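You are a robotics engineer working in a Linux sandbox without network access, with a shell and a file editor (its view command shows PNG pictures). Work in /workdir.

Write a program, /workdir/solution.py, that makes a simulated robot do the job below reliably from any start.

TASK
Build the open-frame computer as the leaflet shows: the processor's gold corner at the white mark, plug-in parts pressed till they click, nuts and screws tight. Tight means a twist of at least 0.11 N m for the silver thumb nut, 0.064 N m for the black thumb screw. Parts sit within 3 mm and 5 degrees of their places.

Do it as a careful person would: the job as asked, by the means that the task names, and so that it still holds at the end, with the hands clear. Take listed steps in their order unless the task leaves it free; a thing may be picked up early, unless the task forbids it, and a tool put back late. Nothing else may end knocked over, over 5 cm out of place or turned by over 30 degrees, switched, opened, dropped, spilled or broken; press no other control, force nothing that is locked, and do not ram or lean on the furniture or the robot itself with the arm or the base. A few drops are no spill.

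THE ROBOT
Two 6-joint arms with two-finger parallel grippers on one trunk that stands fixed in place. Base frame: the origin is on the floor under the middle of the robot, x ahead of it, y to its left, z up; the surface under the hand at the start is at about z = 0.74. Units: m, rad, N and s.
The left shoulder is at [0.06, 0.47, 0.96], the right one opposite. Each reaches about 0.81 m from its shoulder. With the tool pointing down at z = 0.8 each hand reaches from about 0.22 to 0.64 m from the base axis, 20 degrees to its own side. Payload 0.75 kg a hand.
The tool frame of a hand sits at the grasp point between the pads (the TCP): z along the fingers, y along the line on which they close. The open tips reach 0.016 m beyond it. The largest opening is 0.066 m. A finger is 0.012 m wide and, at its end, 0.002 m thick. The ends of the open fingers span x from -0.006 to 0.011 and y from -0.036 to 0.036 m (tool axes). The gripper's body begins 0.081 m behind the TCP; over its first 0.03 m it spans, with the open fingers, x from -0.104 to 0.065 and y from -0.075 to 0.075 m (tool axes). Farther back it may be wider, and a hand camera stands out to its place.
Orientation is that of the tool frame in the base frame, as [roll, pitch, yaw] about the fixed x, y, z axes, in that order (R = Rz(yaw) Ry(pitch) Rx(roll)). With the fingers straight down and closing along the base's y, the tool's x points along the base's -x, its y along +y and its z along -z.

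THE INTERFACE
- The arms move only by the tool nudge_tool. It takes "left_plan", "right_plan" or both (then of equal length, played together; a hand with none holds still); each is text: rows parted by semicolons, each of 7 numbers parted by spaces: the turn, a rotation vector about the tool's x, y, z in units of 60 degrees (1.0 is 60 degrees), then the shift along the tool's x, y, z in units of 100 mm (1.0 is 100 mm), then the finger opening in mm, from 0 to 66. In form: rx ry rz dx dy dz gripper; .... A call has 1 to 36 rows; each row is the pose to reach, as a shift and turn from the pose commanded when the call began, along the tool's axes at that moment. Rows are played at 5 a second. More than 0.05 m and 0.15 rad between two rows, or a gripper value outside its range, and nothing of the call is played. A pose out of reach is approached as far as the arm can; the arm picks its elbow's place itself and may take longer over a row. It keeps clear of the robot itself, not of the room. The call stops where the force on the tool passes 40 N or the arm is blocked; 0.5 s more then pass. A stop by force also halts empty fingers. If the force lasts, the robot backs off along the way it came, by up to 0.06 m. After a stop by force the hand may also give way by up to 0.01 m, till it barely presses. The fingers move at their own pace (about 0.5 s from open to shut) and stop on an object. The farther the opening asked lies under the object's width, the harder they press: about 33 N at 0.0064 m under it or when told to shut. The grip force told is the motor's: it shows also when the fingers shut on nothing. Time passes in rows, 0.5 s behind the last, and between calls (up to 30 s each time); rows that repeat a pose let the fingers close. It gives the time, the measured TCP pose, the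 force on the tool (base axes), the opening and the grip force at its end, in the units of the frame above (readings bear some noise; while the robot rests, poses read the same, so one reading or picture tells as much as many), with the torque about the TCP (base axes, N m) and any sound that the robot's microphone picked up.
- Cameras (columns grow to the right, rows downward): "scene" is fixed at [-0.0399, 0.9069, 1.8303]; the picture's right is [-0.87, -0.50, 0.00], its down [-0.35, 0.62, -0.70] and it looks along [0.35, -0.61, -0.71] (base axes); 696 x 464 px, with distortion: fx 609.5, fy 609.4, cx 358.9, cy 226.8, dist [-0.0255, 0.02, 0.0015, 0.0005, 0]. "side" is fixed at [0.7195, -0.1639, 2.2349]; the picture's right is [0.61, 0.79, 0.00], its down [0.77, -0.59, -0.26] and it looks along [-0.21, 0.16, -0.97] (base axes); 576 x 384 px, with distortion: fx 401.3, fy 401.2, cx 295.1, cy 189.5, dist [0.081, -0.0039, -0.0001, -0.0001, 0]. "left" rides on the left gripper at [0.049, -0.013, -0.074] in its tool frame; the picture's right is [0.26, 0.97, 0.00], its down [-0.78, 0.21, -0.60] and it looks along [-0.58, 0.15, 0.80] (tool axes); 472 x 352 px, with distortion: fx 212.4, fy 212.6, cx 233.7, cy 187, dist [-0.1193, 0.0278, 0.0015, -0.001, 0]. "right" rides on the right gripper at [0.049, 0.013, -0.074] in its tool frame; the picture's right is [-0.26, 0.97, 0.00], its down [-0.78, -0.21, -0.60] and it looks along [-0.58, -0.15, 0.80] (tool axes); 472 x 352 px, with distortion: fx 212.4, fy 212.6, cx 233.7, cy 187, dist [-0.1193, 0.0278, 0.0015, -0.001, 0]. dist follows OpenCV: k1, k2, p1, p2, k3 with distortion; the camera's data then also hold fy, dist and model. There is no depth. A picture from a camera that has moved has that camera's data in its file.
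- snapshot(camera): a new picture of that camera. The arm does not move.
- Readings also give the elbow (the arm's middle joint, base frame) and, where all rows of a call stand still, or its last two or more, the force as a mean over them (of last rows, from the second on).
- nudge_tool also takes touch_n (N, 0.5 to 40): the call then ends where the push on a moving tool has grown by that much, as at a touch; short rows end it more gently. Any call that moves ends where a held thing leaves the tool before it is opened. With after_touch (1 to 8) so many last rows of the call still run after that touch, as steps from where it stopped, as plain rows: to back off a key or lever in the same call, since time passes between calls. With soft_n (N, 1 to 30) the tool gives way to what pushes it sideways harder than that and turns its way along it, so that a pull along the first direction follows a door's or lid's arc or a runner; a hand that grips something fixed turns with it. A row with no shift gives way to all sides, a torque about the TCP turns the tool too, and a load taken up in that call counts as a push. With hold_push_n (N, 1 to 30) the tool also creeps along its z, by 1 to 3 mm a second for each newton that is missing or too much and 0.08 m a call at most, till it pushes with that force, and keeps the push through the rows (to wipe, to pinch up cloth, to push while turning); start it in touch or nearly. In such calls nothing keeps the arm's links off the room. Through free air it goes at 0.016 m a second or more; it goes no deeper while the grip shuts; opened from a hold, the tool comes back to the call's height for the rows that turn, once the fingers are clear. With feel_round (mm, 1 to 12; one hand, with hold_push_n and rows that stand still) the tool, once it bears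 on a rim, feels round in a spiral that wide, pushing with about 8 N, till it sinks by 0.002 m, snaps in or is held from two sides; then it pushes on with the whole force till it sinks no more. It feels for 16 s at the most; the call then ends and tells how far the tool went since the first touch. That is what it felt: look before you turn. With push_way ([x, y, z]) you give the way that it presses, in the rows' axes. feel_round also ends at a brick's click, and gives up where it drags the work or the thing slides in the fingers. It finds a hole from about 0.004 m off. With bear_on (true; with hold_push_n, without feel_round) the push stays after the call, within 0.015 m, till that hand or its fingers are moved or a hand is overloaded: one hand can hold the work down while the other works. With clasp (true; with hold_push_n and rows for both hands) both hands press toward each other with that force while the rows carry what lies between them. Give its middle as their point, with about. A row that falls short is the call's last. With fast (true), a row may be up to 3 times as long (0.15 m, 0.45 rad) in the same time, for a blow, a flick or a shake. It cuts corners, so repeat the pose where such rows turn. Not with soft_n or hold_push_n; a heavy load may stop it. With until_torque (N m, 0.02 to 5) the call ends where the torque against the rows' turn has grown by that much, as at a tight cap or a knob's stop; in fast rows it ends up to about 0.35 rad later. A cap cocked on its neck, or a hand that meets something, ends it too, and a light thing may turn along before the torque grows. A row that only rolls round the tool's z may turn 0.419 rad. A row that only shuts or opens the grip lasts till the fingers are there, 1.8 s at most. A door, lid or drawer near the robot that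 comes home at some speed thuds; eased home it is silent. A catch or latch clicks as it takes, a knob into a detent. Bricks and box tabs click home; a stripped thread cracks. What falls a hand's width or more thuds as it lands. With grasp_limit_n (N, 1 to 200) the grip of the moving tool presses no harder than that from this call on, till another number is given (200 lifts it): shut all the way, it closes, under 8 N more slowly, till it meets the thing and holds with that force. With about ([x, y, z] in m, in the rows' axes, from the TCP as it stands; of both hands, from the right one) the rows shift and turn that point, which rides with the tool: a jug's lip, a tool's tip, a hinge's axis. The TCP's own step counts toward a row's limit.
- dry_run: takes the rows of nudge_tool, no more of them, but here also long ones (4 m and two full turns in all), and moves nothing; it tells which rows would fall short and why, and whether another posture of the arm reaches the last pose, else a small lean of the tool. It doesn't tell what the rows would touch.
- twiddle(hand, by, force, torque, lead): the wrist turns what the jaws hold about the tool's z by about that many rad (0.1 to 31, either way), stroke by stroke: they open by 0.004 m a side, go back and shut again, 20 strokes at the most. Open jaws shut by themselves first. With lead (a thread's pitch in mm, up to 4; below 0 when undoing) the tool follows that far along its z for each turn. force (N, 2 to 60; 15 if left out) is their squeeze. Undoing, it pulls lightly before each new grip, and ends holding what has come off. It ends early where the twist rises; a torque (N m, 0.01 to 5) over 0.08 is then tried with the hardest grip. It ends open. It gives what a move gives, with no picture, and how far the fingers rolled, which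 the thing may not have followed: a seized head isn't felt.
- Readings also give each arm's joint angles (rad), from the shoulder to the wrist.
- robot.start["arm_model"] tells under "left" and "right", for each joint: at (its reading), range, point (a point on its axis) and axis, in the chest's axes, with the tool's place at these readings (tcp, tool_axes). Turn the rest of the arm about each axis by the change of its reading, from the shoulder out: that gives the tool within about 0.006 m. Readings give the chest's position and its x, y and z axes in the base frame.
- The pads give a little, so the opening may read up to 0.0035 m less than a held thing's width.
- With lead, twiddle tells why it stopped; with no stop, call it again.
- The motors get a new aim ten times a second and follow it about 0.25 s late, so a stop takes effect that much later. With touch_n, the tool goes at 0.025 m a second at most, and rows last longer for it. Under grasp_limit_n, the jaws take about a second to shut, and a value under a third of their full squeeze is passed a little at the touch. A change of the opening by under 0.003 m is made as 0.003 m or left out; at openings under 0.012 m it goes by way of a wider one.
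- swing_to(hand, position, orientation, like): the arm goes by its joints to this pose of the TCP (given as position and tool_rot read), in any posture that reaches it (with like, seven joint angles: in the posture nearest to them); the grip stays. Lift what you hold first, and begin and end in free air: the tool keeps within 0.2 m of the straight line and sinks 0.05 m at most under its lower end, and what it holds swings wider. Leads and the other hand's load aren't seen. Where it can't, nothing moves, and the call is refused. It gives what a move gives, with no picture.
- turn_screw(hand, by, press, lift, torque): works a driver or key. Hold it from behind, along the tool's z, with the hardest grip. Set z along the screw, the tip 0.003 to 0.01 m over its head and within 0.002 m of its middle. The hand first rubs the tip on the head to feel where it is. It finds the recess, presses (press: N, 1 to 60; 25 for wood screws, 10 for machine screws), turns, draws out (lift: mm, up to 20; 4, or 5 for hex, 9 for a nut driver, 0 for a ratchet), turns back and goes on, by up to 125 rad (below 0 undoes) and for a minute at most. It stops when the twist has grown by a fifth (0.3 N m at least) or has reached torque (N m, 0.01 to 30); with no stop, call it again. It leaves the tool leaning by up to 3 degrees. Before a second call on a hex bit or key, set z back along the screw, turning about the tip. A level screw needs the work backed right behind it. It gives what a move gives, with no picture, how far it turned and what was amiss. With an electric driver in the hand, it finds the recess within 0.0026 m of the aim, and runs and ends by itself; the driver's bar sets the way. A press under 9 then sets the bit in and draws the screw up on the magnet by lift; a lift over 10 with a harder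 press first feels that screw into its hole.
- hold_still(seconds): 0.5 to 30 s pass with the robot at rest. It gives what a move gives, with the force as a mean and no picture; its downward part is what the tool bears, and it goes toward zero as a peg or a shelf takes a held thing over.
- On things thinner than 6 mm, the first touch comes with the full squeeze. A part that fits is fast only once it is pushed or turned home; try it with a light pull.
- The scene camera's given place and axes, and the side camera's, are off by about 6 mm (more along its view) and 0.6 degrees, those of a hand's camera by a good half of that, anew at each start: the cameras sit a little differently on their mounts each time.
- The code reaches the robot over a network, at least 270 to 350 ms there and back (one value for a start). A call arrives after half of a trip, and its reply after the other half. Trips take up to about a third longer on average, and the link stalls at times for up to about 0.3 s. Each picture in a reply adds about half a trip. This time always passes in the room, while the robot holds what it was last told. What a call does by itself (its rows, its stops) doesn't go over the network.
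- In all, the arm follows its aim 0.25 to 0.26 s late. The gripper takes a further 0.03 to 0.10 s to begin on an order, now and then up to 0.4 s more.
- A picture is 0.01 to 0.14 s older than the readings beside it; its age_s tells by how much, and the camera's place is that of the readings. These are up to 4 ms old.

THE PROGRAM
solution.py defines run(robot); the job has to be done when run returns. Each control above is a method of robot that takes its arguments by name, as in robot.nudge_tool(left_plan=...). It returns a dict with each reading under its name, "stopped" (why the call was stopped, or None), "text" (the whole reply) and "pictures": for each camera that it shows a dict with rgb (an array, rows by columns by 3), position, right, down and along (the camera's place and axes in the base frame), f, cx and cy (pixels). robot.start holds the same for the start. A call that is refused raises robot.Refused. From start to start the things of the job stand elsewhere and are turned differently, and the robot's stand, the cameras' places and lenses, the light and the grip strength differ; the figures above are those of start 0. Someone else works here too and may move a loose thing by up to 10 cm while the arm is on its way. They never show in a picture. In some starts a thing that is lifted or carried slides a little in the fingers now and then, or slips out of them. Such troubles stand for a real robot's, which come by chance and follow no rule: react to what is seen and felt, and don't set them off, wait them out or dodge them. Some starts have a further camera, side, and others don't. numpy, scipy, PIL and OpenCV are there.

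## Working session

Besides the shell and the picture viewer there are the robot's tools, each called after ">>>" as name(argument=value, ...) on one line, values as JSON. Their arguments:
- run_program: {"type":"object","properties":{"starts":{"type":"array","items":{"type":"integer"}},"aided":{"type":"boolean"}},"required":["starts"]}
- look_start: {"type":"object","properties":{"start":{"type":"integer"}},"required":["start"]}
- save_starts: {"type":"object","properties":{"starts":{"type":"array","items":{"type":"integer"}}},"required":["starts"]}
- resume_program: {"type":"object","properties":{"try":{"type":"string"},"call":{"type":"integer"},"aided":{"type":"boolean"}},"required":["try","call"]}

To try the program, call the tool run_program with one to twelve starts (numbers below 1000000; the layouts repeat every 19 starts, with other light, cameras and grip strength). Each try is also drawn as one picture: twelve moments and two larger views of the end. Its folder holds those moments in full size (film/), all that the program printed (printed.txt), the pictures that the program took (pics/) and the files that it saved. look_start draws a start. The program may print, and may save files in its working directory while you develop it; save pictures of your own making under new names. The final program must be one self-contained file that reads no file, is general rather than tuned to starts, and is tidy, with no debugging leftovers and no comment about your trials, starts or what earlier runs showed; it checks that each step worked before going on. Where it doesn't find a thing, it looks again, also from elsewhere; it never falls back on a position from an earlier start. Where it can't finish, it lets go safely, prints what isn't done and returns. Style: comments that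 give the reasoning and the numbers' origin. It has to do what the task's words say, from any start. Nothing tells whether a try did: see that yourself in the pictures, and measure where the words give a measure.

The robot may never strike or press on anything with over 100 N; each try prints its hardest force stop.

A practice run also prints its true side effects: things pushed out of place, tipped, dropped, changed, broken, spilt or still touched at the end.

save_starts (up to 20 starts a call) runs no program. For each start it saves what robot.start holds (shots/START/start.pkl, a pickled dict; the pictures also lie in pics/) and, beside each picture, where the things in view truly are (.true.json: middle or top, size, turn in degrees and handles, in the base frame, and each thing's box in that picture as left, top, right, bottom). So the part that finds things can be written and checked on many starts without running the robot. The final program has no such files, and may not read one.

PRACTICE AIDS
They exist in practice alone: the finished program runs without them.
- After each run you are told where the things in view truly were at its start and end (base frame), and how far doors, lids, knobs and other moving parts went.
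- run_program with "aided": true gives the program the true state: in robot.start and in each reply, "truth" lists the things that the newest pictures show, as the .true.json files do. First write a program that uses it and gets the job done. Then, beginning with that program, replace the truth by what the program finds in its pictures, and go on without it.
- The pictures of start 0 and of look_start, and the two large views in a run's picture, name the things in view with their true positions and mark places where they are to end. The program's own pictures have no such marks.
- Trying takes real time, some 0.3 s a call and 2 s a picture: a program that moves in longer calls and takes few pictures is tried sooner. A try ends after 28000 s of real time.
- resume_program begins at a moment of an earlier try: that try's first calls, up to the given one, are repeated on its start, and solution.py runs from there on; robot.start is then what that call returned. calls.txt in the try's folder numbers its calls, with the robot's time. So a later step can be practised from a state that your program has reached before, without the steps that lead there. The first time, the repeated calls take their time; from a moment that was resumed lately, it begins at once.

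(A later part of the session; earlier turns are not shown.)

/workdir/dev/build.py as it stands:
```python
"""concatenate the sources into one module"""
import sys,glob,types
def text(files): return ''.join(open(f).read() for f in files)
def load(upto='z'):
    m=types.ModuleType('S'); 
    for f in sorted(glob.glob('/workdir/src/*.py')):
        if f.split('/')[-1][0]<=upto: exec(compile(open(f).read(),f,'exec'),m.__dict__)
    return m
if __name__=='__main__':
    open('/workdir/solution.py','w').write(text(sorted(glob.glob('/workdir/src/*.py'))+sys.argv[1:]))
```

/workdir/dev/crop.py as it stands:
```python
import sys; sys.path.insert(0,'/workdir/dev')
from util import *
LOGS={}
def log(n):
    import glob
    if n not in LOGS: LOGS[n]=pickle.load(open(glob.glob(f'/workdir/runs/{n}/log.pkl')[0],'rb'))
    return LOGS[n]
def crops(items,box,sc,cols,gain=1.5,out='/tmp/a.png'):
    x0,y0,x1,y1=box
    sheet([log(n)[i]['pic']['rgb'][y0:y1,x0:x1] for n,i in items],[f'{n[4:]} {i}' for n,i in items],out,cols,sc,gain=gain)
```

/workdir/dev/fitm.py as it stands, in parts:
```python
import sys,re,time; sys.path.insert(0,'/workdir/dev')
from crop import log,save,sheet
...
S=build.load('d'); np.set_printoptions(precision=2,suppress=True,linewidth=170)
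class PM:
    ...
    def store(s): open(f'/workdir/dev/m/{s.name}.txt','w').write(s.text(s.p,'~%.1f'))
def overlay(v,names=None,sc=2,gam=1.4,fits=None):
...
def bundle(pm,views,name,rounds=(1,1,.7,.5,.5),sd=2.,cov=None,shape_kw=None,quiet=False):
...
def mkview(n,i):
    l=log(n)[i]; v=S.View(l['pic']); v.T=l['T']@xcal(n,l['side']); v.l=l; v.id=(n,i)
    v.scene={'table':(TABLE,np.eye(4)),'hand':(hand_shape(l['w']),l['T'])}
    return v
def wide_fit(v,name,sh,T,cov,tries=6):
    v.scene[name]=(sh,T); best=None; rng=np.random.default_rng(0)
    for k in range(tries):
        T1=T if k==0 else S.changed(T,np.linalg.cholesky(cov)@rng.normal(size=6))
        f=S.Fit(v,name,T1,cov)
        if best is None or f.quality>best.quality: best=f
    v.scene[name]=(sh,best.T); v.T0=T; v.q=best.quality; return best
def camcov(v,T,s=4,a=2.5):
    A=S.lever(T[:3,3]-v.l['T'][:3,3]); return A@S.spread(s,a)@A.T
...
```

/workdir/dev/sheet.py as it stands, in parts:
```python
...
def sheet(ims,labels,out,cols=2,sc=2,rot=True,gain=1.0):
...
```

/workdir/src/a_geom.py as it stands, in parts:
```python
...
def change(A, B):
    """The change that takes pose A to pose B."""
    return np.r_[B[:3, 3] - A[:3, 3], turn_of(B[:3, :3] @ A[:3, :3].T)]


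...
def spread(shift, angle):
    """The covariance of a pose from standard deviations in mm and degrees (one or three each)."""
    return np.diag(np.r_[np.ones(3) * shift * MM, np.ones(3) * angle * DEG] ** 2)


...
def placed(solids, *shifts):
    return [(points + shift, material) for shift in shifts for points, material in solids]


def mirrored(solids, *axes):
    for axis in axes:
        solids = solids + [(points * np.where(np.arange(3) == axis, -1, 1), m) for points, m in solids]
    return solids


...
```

View /tmp/a.png

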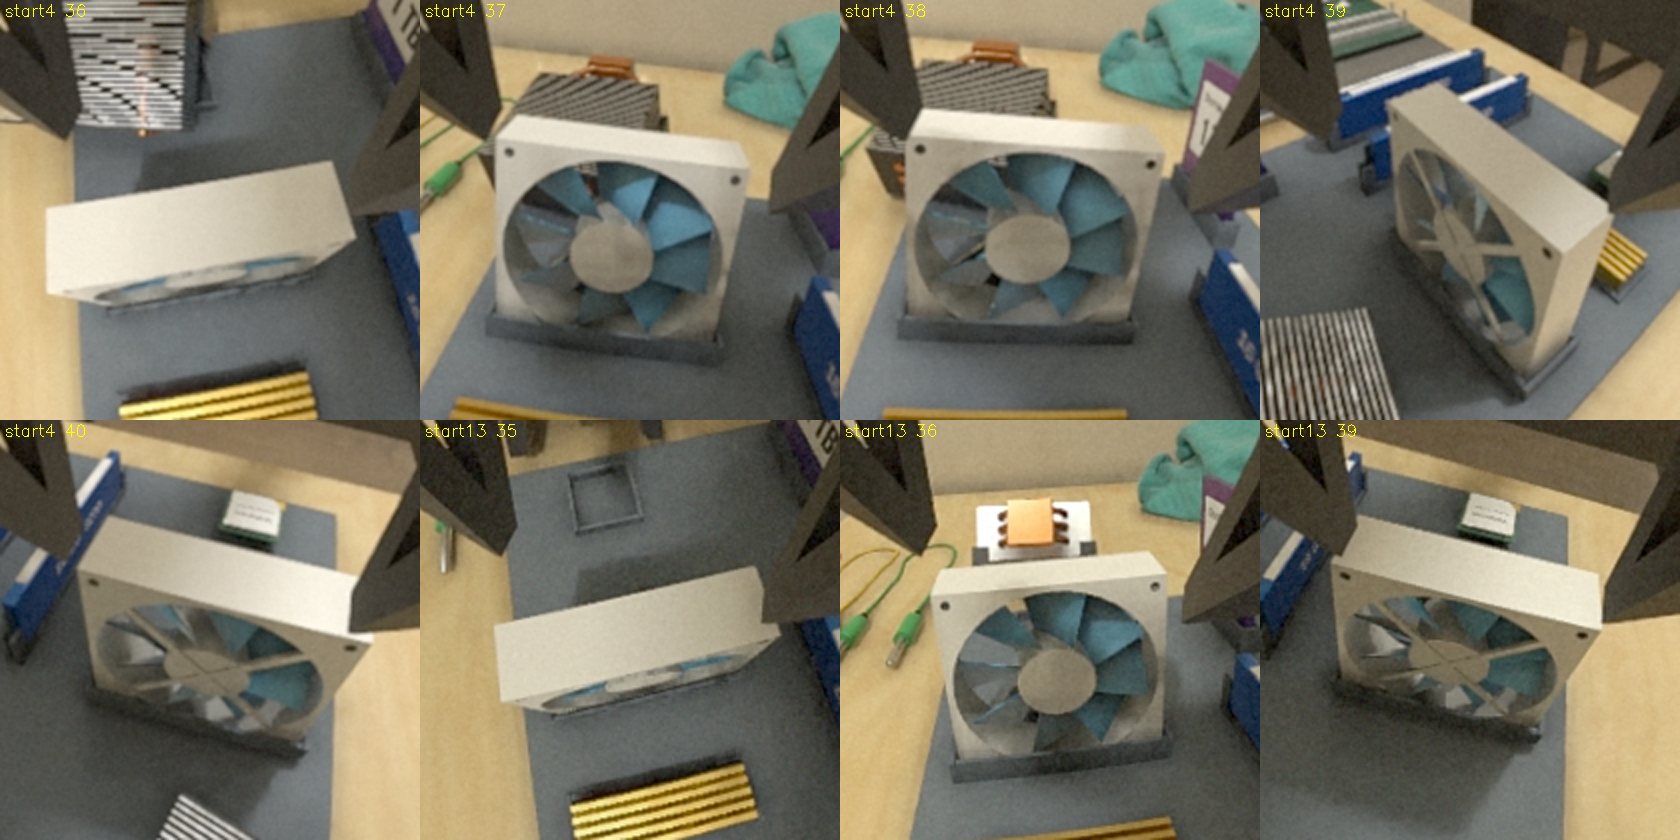

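View /tmp/b.png

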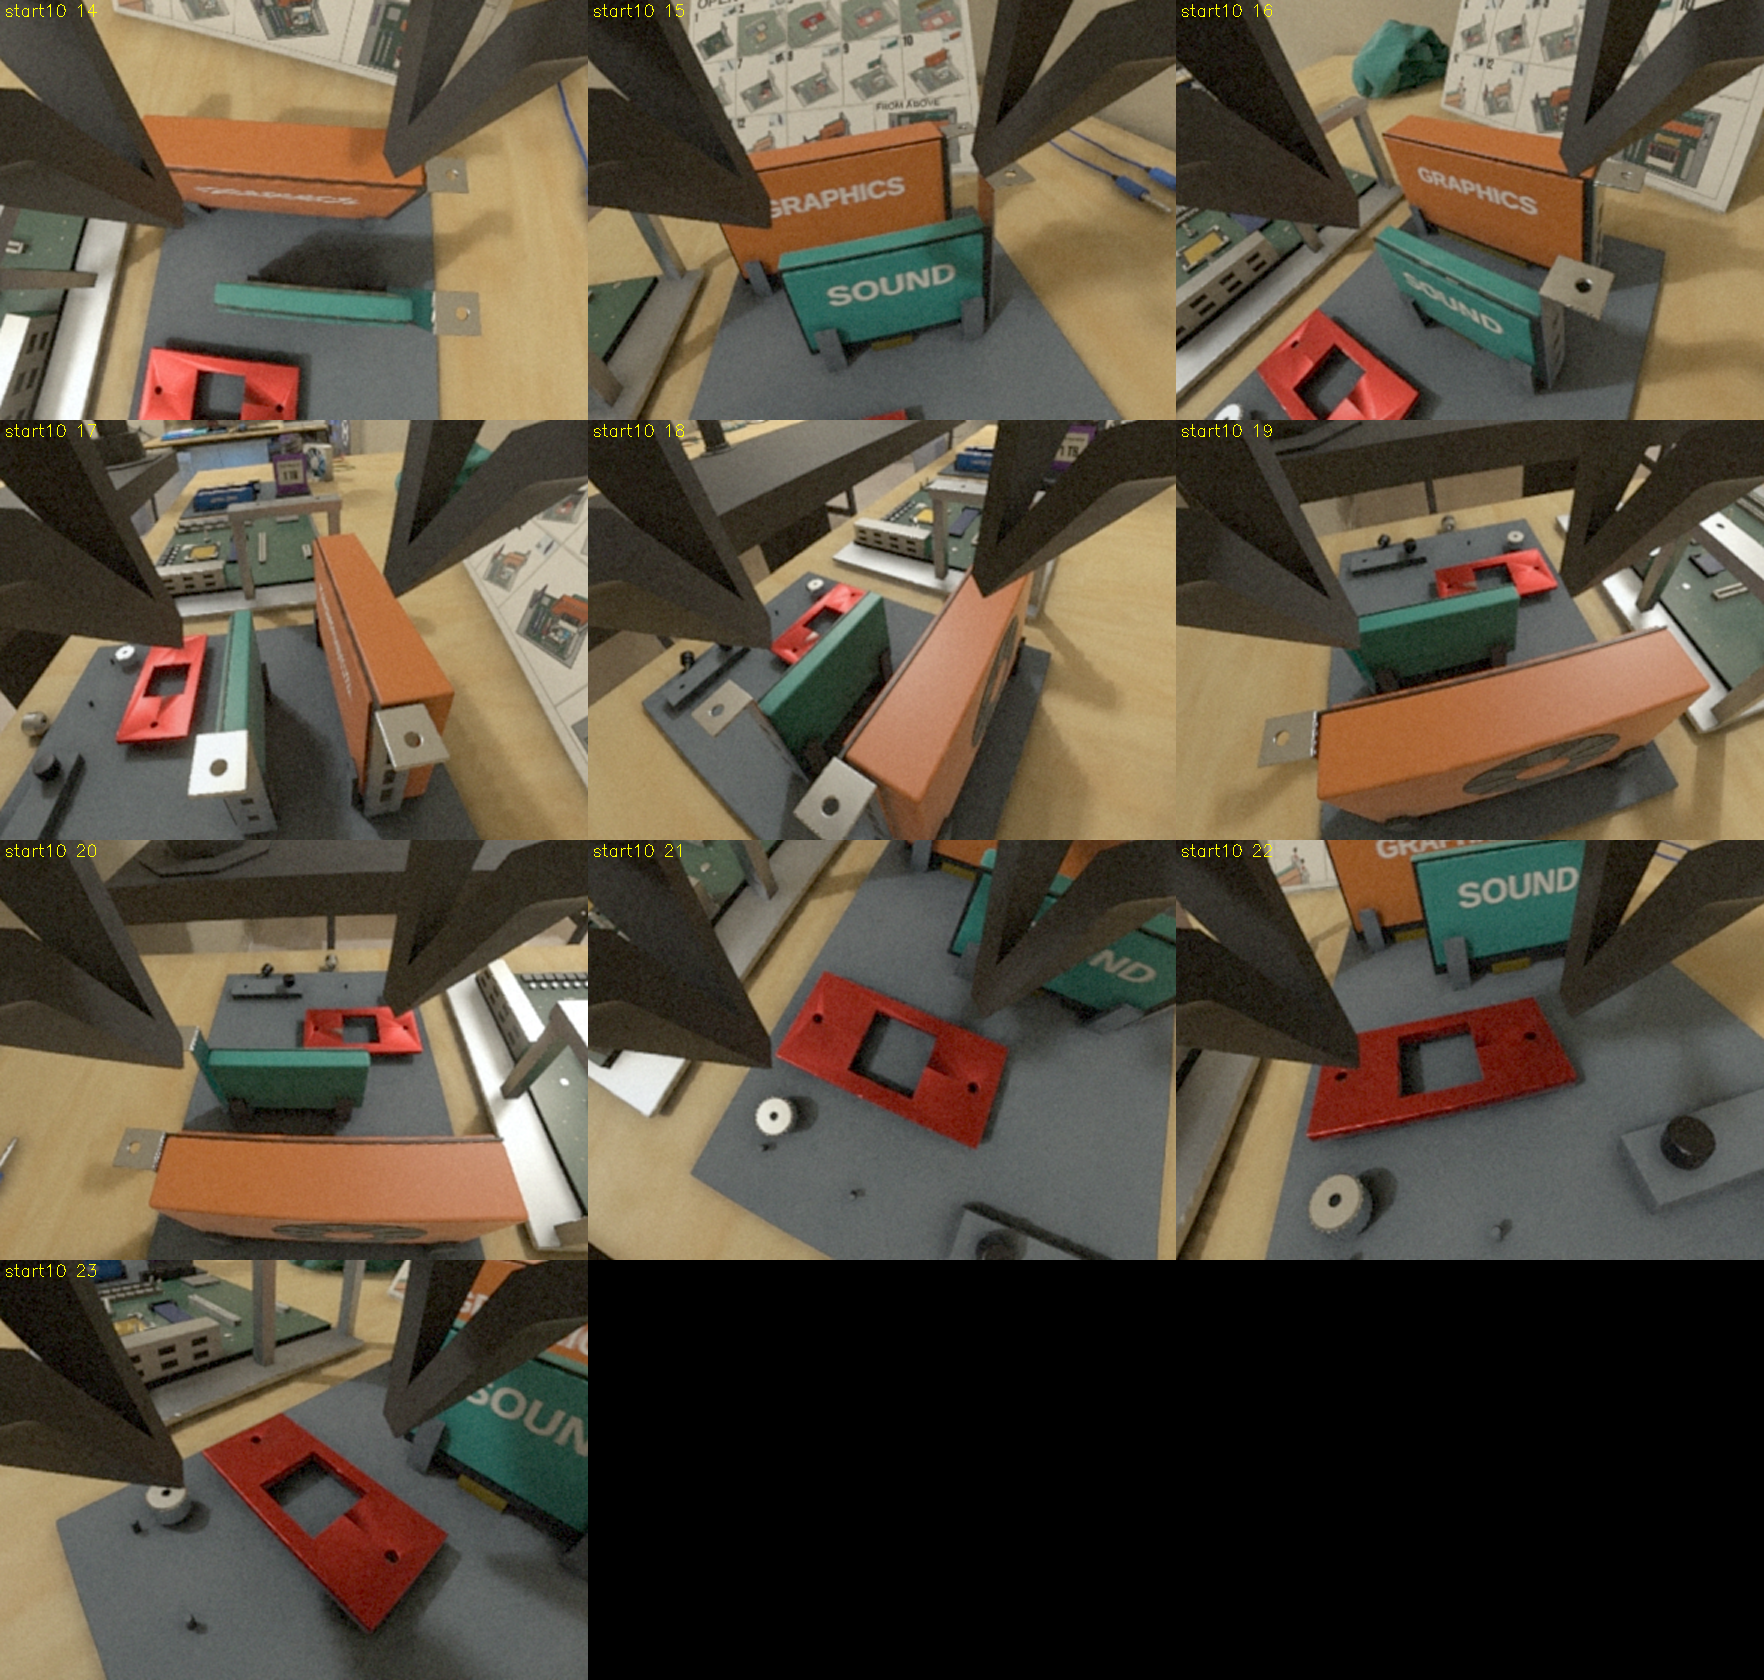

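```bash
cd /workdir; export OMP_NUM_THREADS=1; cat > dev/m/rtray.txt <<'E'
TRAY + placed(RED, (-50, 45, 14)) + placed(SOUND, (SX, SY, 7)) + placed(GPU, (GX, GY, 7))
#
SX, SY, GX, GY = ~20, ~-9.5, ~90, ~22.5
TRAY = (box('mat', 150, 115, (0, 6)) + placed(box('mat', ~12, ~35, (6, ~18)), (~-115, ~-55, 0)) + placed(rod('mat', (0, 0), ~1.5, (6, ~12), sides=8), (-120, 85, 0), (-120, 35, 0))
  + placed(box('mat', (~-9, ~-4), ~5, (6, PZ)) + box('mat', (~10, ~15), 5, (6, PZ)), (SX, ~-45, 0), (SX, ~25, 0))
  + placed(box('mat', (~-9, ~-4), ~5, (6, PZ)) + box('mat', (~34, ~39), 5, (6, PZ)), (GX, ~-45, 0), (GX, ~80, 0))) if (PZ := ~42) else 0
W1 = ~17.5
RED = mirrored(box('red', (W1, 27), 55, (0, 6)), 0) + mirrored(box('red', W1, (W1, 55), (0, 6)) + rod('black', (0, ~44), ~2.6, (5, 6.1), sides=12), 1)
def tab(y): return placed(box('metal', (TX0, TX1), (~-10, TY), (~104.5, 106)) + rod('black', (~8, 0), ~2.6, (104.4, 106.1), sides=12) + box('metal', (TX0, TX1), (TY, TY + 1), (~10, 106)), (0, y, 0))
TX0, TX1, TY = ~-2, ~18, ~10
SB, ST, SE = ~14, ~75, ~49
SOUND = tab(-76.8) + box('teal', (~-3, -0.8), (-64, SE), (SB, ST)) + box('black', 0.8, (-65, SE), (~9, ST)) + box('teal', (0.8, ~9), (~-64, SE), (SB, ST)) + box('gold', 0.85, (~-12, ~12), (0, 9))
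GB, GT, GE = ~14, ~100, ~75
GPU = (tab(-108.6) + box('orange', (~-3.3, -0.8), (~-94, GE), (GB, GT)) + box('black', 0.8, (-97, GE), (~9, GT)) + box('orange', (0.8, GF := ~33), (~-96, GE), (GB, GT)) + box('gold', 0.85, (~-44, ~44), (0, 9))
  + rod('grey', (FY := ~-10, FZ := ~57), ~36, (30, GF + 0.1), axis=0, sides=24) + rod('orange', (FY, FZ), ~12, (30, GF + 0.3), axis=0))
E
cat > /tmp/t1.py <<'E'
import sys; sys.path.insert(0,'/workdir/dev')
from fitm import *
pm=PM('rtray'); V=[]
T=S.at(412,-300,740)
for i in range(14,24):
    v=mkview('004_start10',i); f=wide_fit(v,'o',pm.shape,T,camcov(v,T,4,1.5),4); V.append(v); print(i,'%.2f'%f.quality,S.change(T,f.T)*[1e3,1e3,1e3,57,57,57])
pickle.dump([v.scene['o'][1] for v in V],open('/tmp/rt.pkl','wb'))
sheet([overlay(V[k],['o'],2)[96:-200,150:-150] for k in (0,1,3,5,6,8)],[0,1,3,5,6,8],'/tmp/a.png',2,1)
E
python3 /tmp/t1.py
```

```text
14 0.19 [ 5.06 -9.03 -3.9  -1.88 -2.44  1.84]
15 0.18 [ 3.37  2.86 -0.36 -1.4   0.01  1.93]
16 0.16 [ 0.33 -6.51 -5.56 -2.16 -0.37  0.94]
17 0.18 [-2.   -5.5  -8.43 -2.58 -0.63  1.17]
18 0.16 [ 1.62 -5.67 -6.19 -1.63 -1.37  1.28]
19 0.18 [ 4.93 -5.45 -2.15 -1.79 -1.88  1.22]
20 0.17 [ 6.08 -7.46 -2.44 -1.56 -1.82  1.39]
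21 0.31 [ 5.14 -2.46  1.26 -0.78 -1.46  1.87]
22 0.29 [ 3.17  5.95 -0.01 -0.62 -0.76  2.29]
23 0.29 [ 2.73  3.58  2.68 -1.77 -0.52  2.81]
```

View /tmp/a.png

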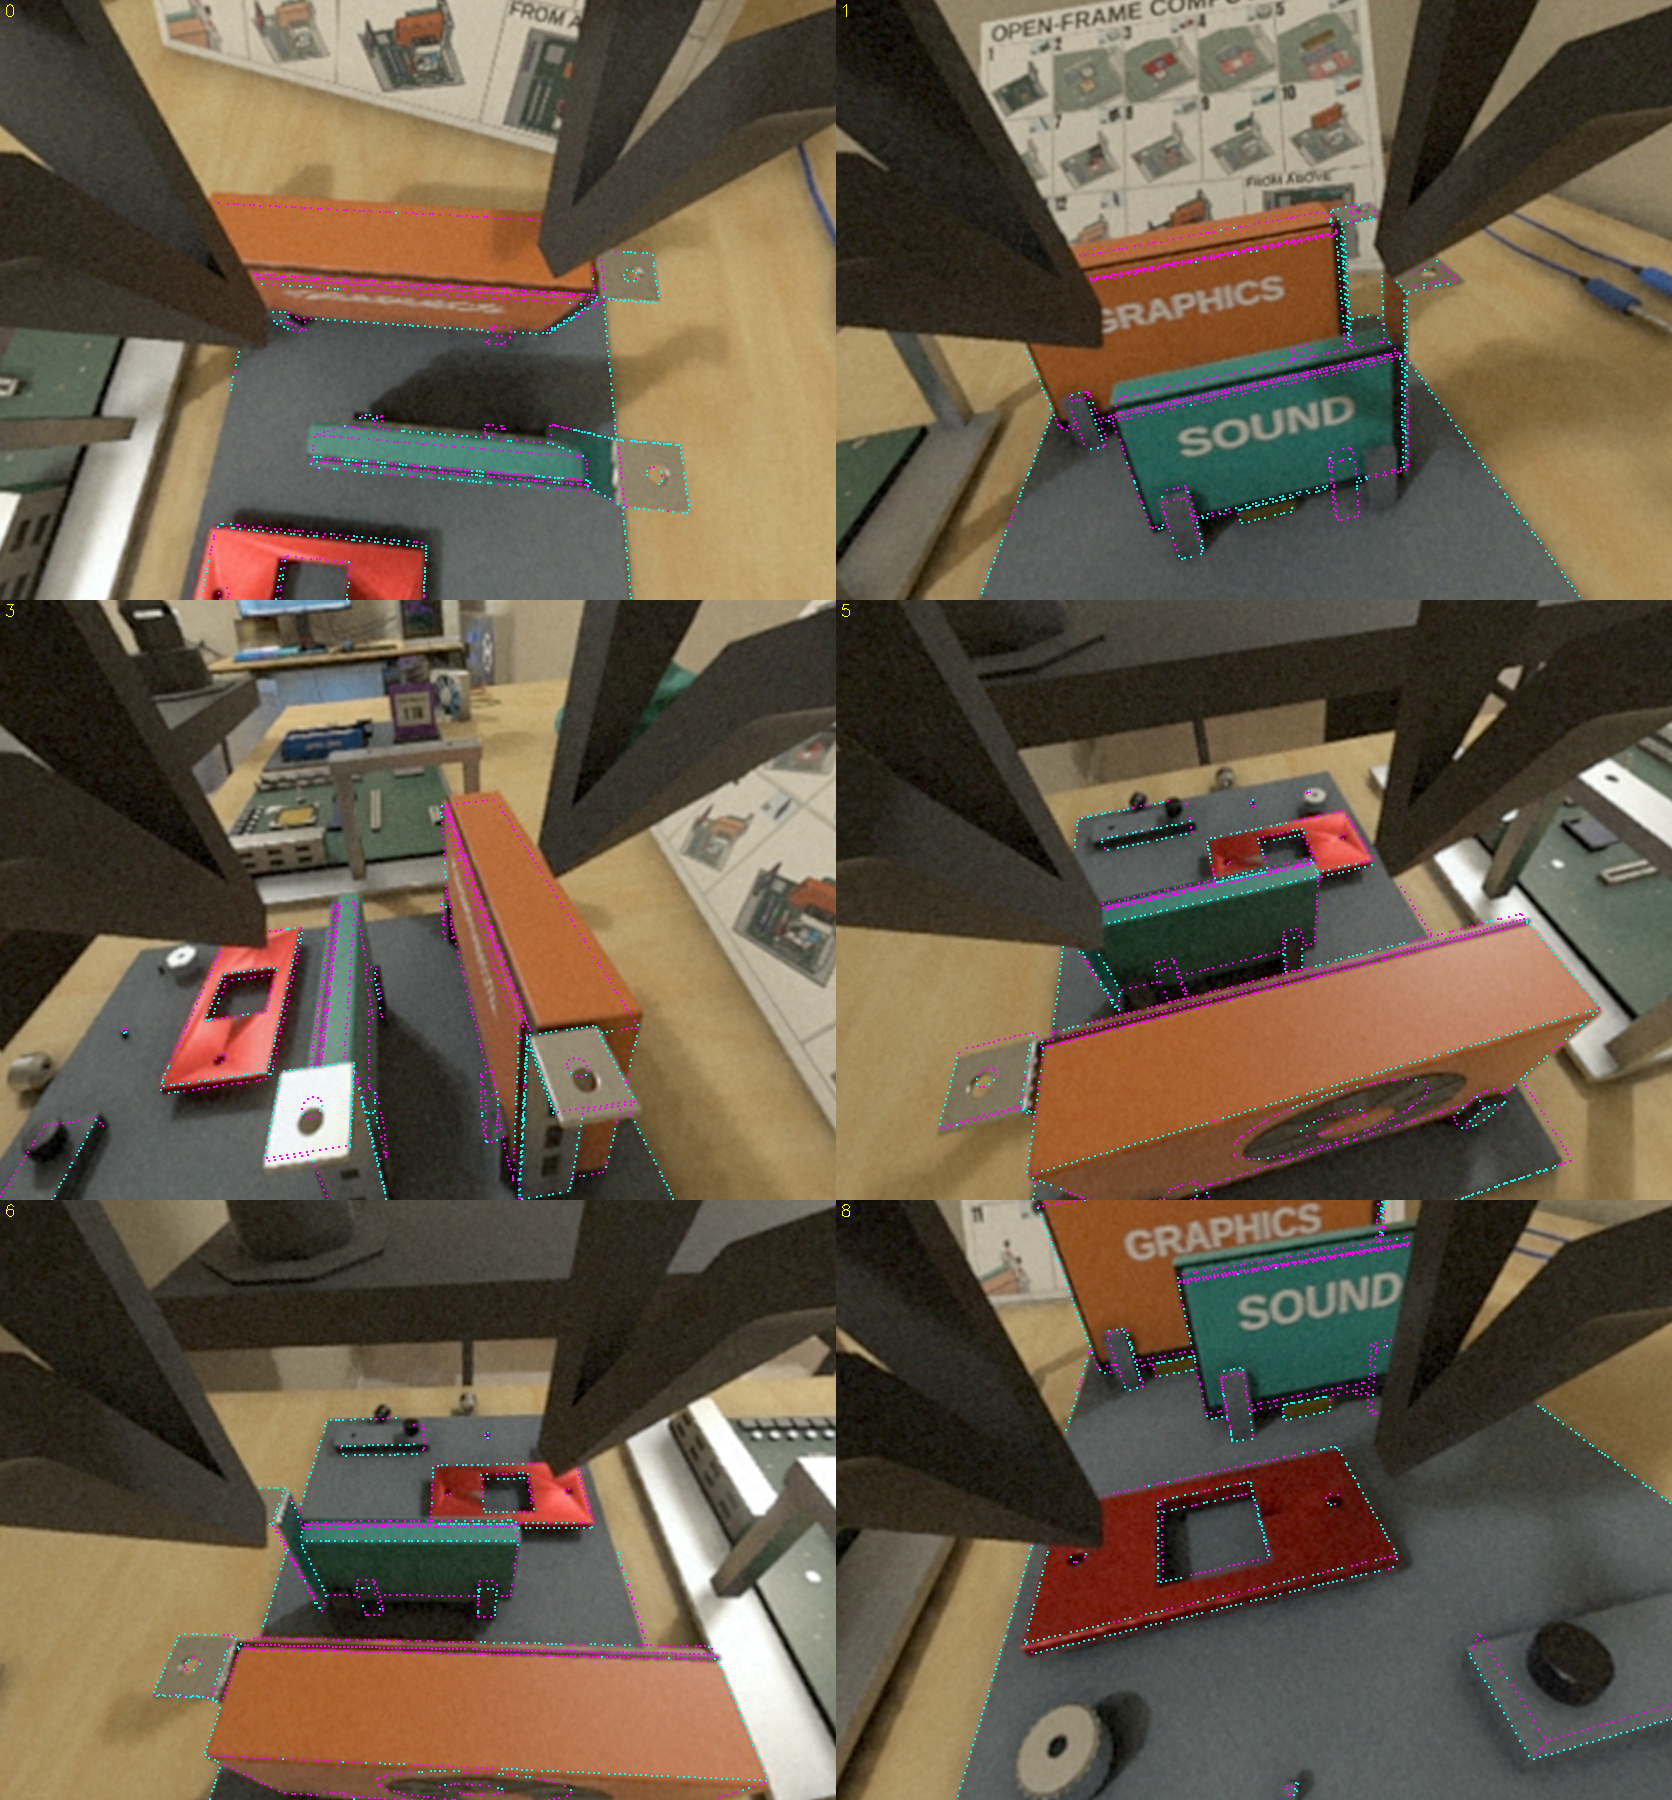

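```bash
cd /workdir; export OMP_NUM_THREADS=1; sed -i 's/SB, ST, SE = ~14, ~75/SB, ST, SE = ~14, ~80/; s/GB, GT, GE = ~14, ~100/GB, GT, GE = ~14, ~105/; s/(SX, ~-45, 0)/(SX, ~-58, 0)/; s/(GX, ~-45, 0)/(GX, ~-58, 0)/; s/(~-10, TY)/(~-11, TY)/' dev/m/rtray.txt
cat > /tmp/t1.py <<'E'
import sys; sys.path.insert(0,'/workdir/dev')
from fitm import *
pm=PM('rtray'); V=[]
T=S.at(412,-300,740)
for i in range(14,24):
    v=mkview('004_start10',i); f=wide_fit(v,'o',pm.shape,T,camcov(v,T,4,1.5),4); V.append(v)
bundle(pm,V,'o',rounds=(1.5,1,1,.7,.7,.5,.5),cov=S.spread(8,3),sd=2.)
pm.store(); pickle.dump([v.scene['o'][1] for v in V],open('/tmp/rt.pkl','wb'))
sheet([overlay(V[k],['o'],2)[96:-200,150:-150] for k in (0,1,3,5)],[0,1,3,5],'/tmp/a.png',2,1)
from crop import crops
crops([('005_start4',i) for i in (24,25,26,27)]+[('005_start13',i) for i in (24,25,27,28)]+[('005_start9',i) for i in (24,26,27,29)],(70,0,400,250),1.3,4,out='/tmp/b.png')
E
python3 /tmp/t1.py
```

```text
s 1.5 q 0.344 dp 3.12 | s 1 q 0.304 dp 1.71 | s 1 q 0.313 dp 0.66 | s 0.7 q 0.313 dp 0.87 | s 0.7 q 0.318 dp 0.64 | s 0.5 q 0.319 dp 0.53 | s 0.5 q 0.323 dp 1.07 | 
TRAY + placed(RED, (-50, 45, 14)) + placed(SOUND, (SX, SY, 7)) + placed(GPU, (GX, GY, 7))
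#
SX, SY, GX, GY = 20.1, -8.2, 90.6, 23.9
TRAY = (box('mat', 150, 115, (0, 6)) + placed(box('mat', 11.8, 34.8?, (6, 16.6?)), (-115.8, -54.7?, 0)) + placed(rod('mat', (0, 0), 1.6, (6, 13.7?), sides=8), (-120, 85, 0), (-120, 35, 0))
  + placed(box('mat', (-7.3, -4.7), 6.3, (6, PZ)) + box('mat', (11.3?, 13.6), 5, (6, PZ)), (SX, -59.8, 0), (SX, 25.5, 0))
  + placed(box('mat', (-7.1, -5.4), 6.3, (6, PZ)) + box('mat', (33.5?, 38.2), 5, (6, PZ)), (GX, -56.9?, 0), (GX, 82.8, 0))) if (PZ := 43.3) else 0
W1 = 18.0
RED = mirrored(box('red', (W1, 27), 55, (0, 6)), 0) + mirrored(box('red', W1, (W1, 55), (0, 6)) + rod('black', (0, 43.6), 1.8, (5, 6.1), sides=12), 1)
def tab(y): return placed(box('metal', (TX0, TX1), (-11.2, TY), (106.4, 106)) + rod('black', (8.0?, 0), 2.7?, (104.4, 106.1), sides=12) + box('metal', (TX0, TX1), (TY, TY + 1), (8.0?, 106)), (0, y, 0))
TX0, TX1, TY = -1.8, 18.4, 11.5
SB, ST, SE = 16.9, 81.2, 48.0
SOUND = tab(-76.8) + box('teal', (-2.1, -0.8), (-64, SE), (SB, ST)) + box('black', 0.8, (-65, SE), (9.7, ST)) + box('teal', (0.8, 12.6), (-62.6, SE), (SB, ST)) + box('gold', 0.85, (-14.1?, 10.9?), (0, 9))
GB, GT, GE = 16.6?, 106.7, 72.8
GPU = (tab(-108.6) + box('orange', (-2.9, -0.8), (-91.6, GE), (GB, GT)) + box('black', 0.8, (-97, GE), (9.8?, GT)) + box('orange', (0.8, GF := 33.2), (-94.7, GE), (GB, GT)) + box('gold', 0.85, (-44.3?, 44.3?), (0, 9))
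  + rod('grey', (FY := -6.8?, FZ := 55.4?), 34.9?, (30, GF + 0.1), axis=0, sides=24) + rod('orange', (FY, FZ), 12.7?, (30, GF + 0.3), axis=0))
```

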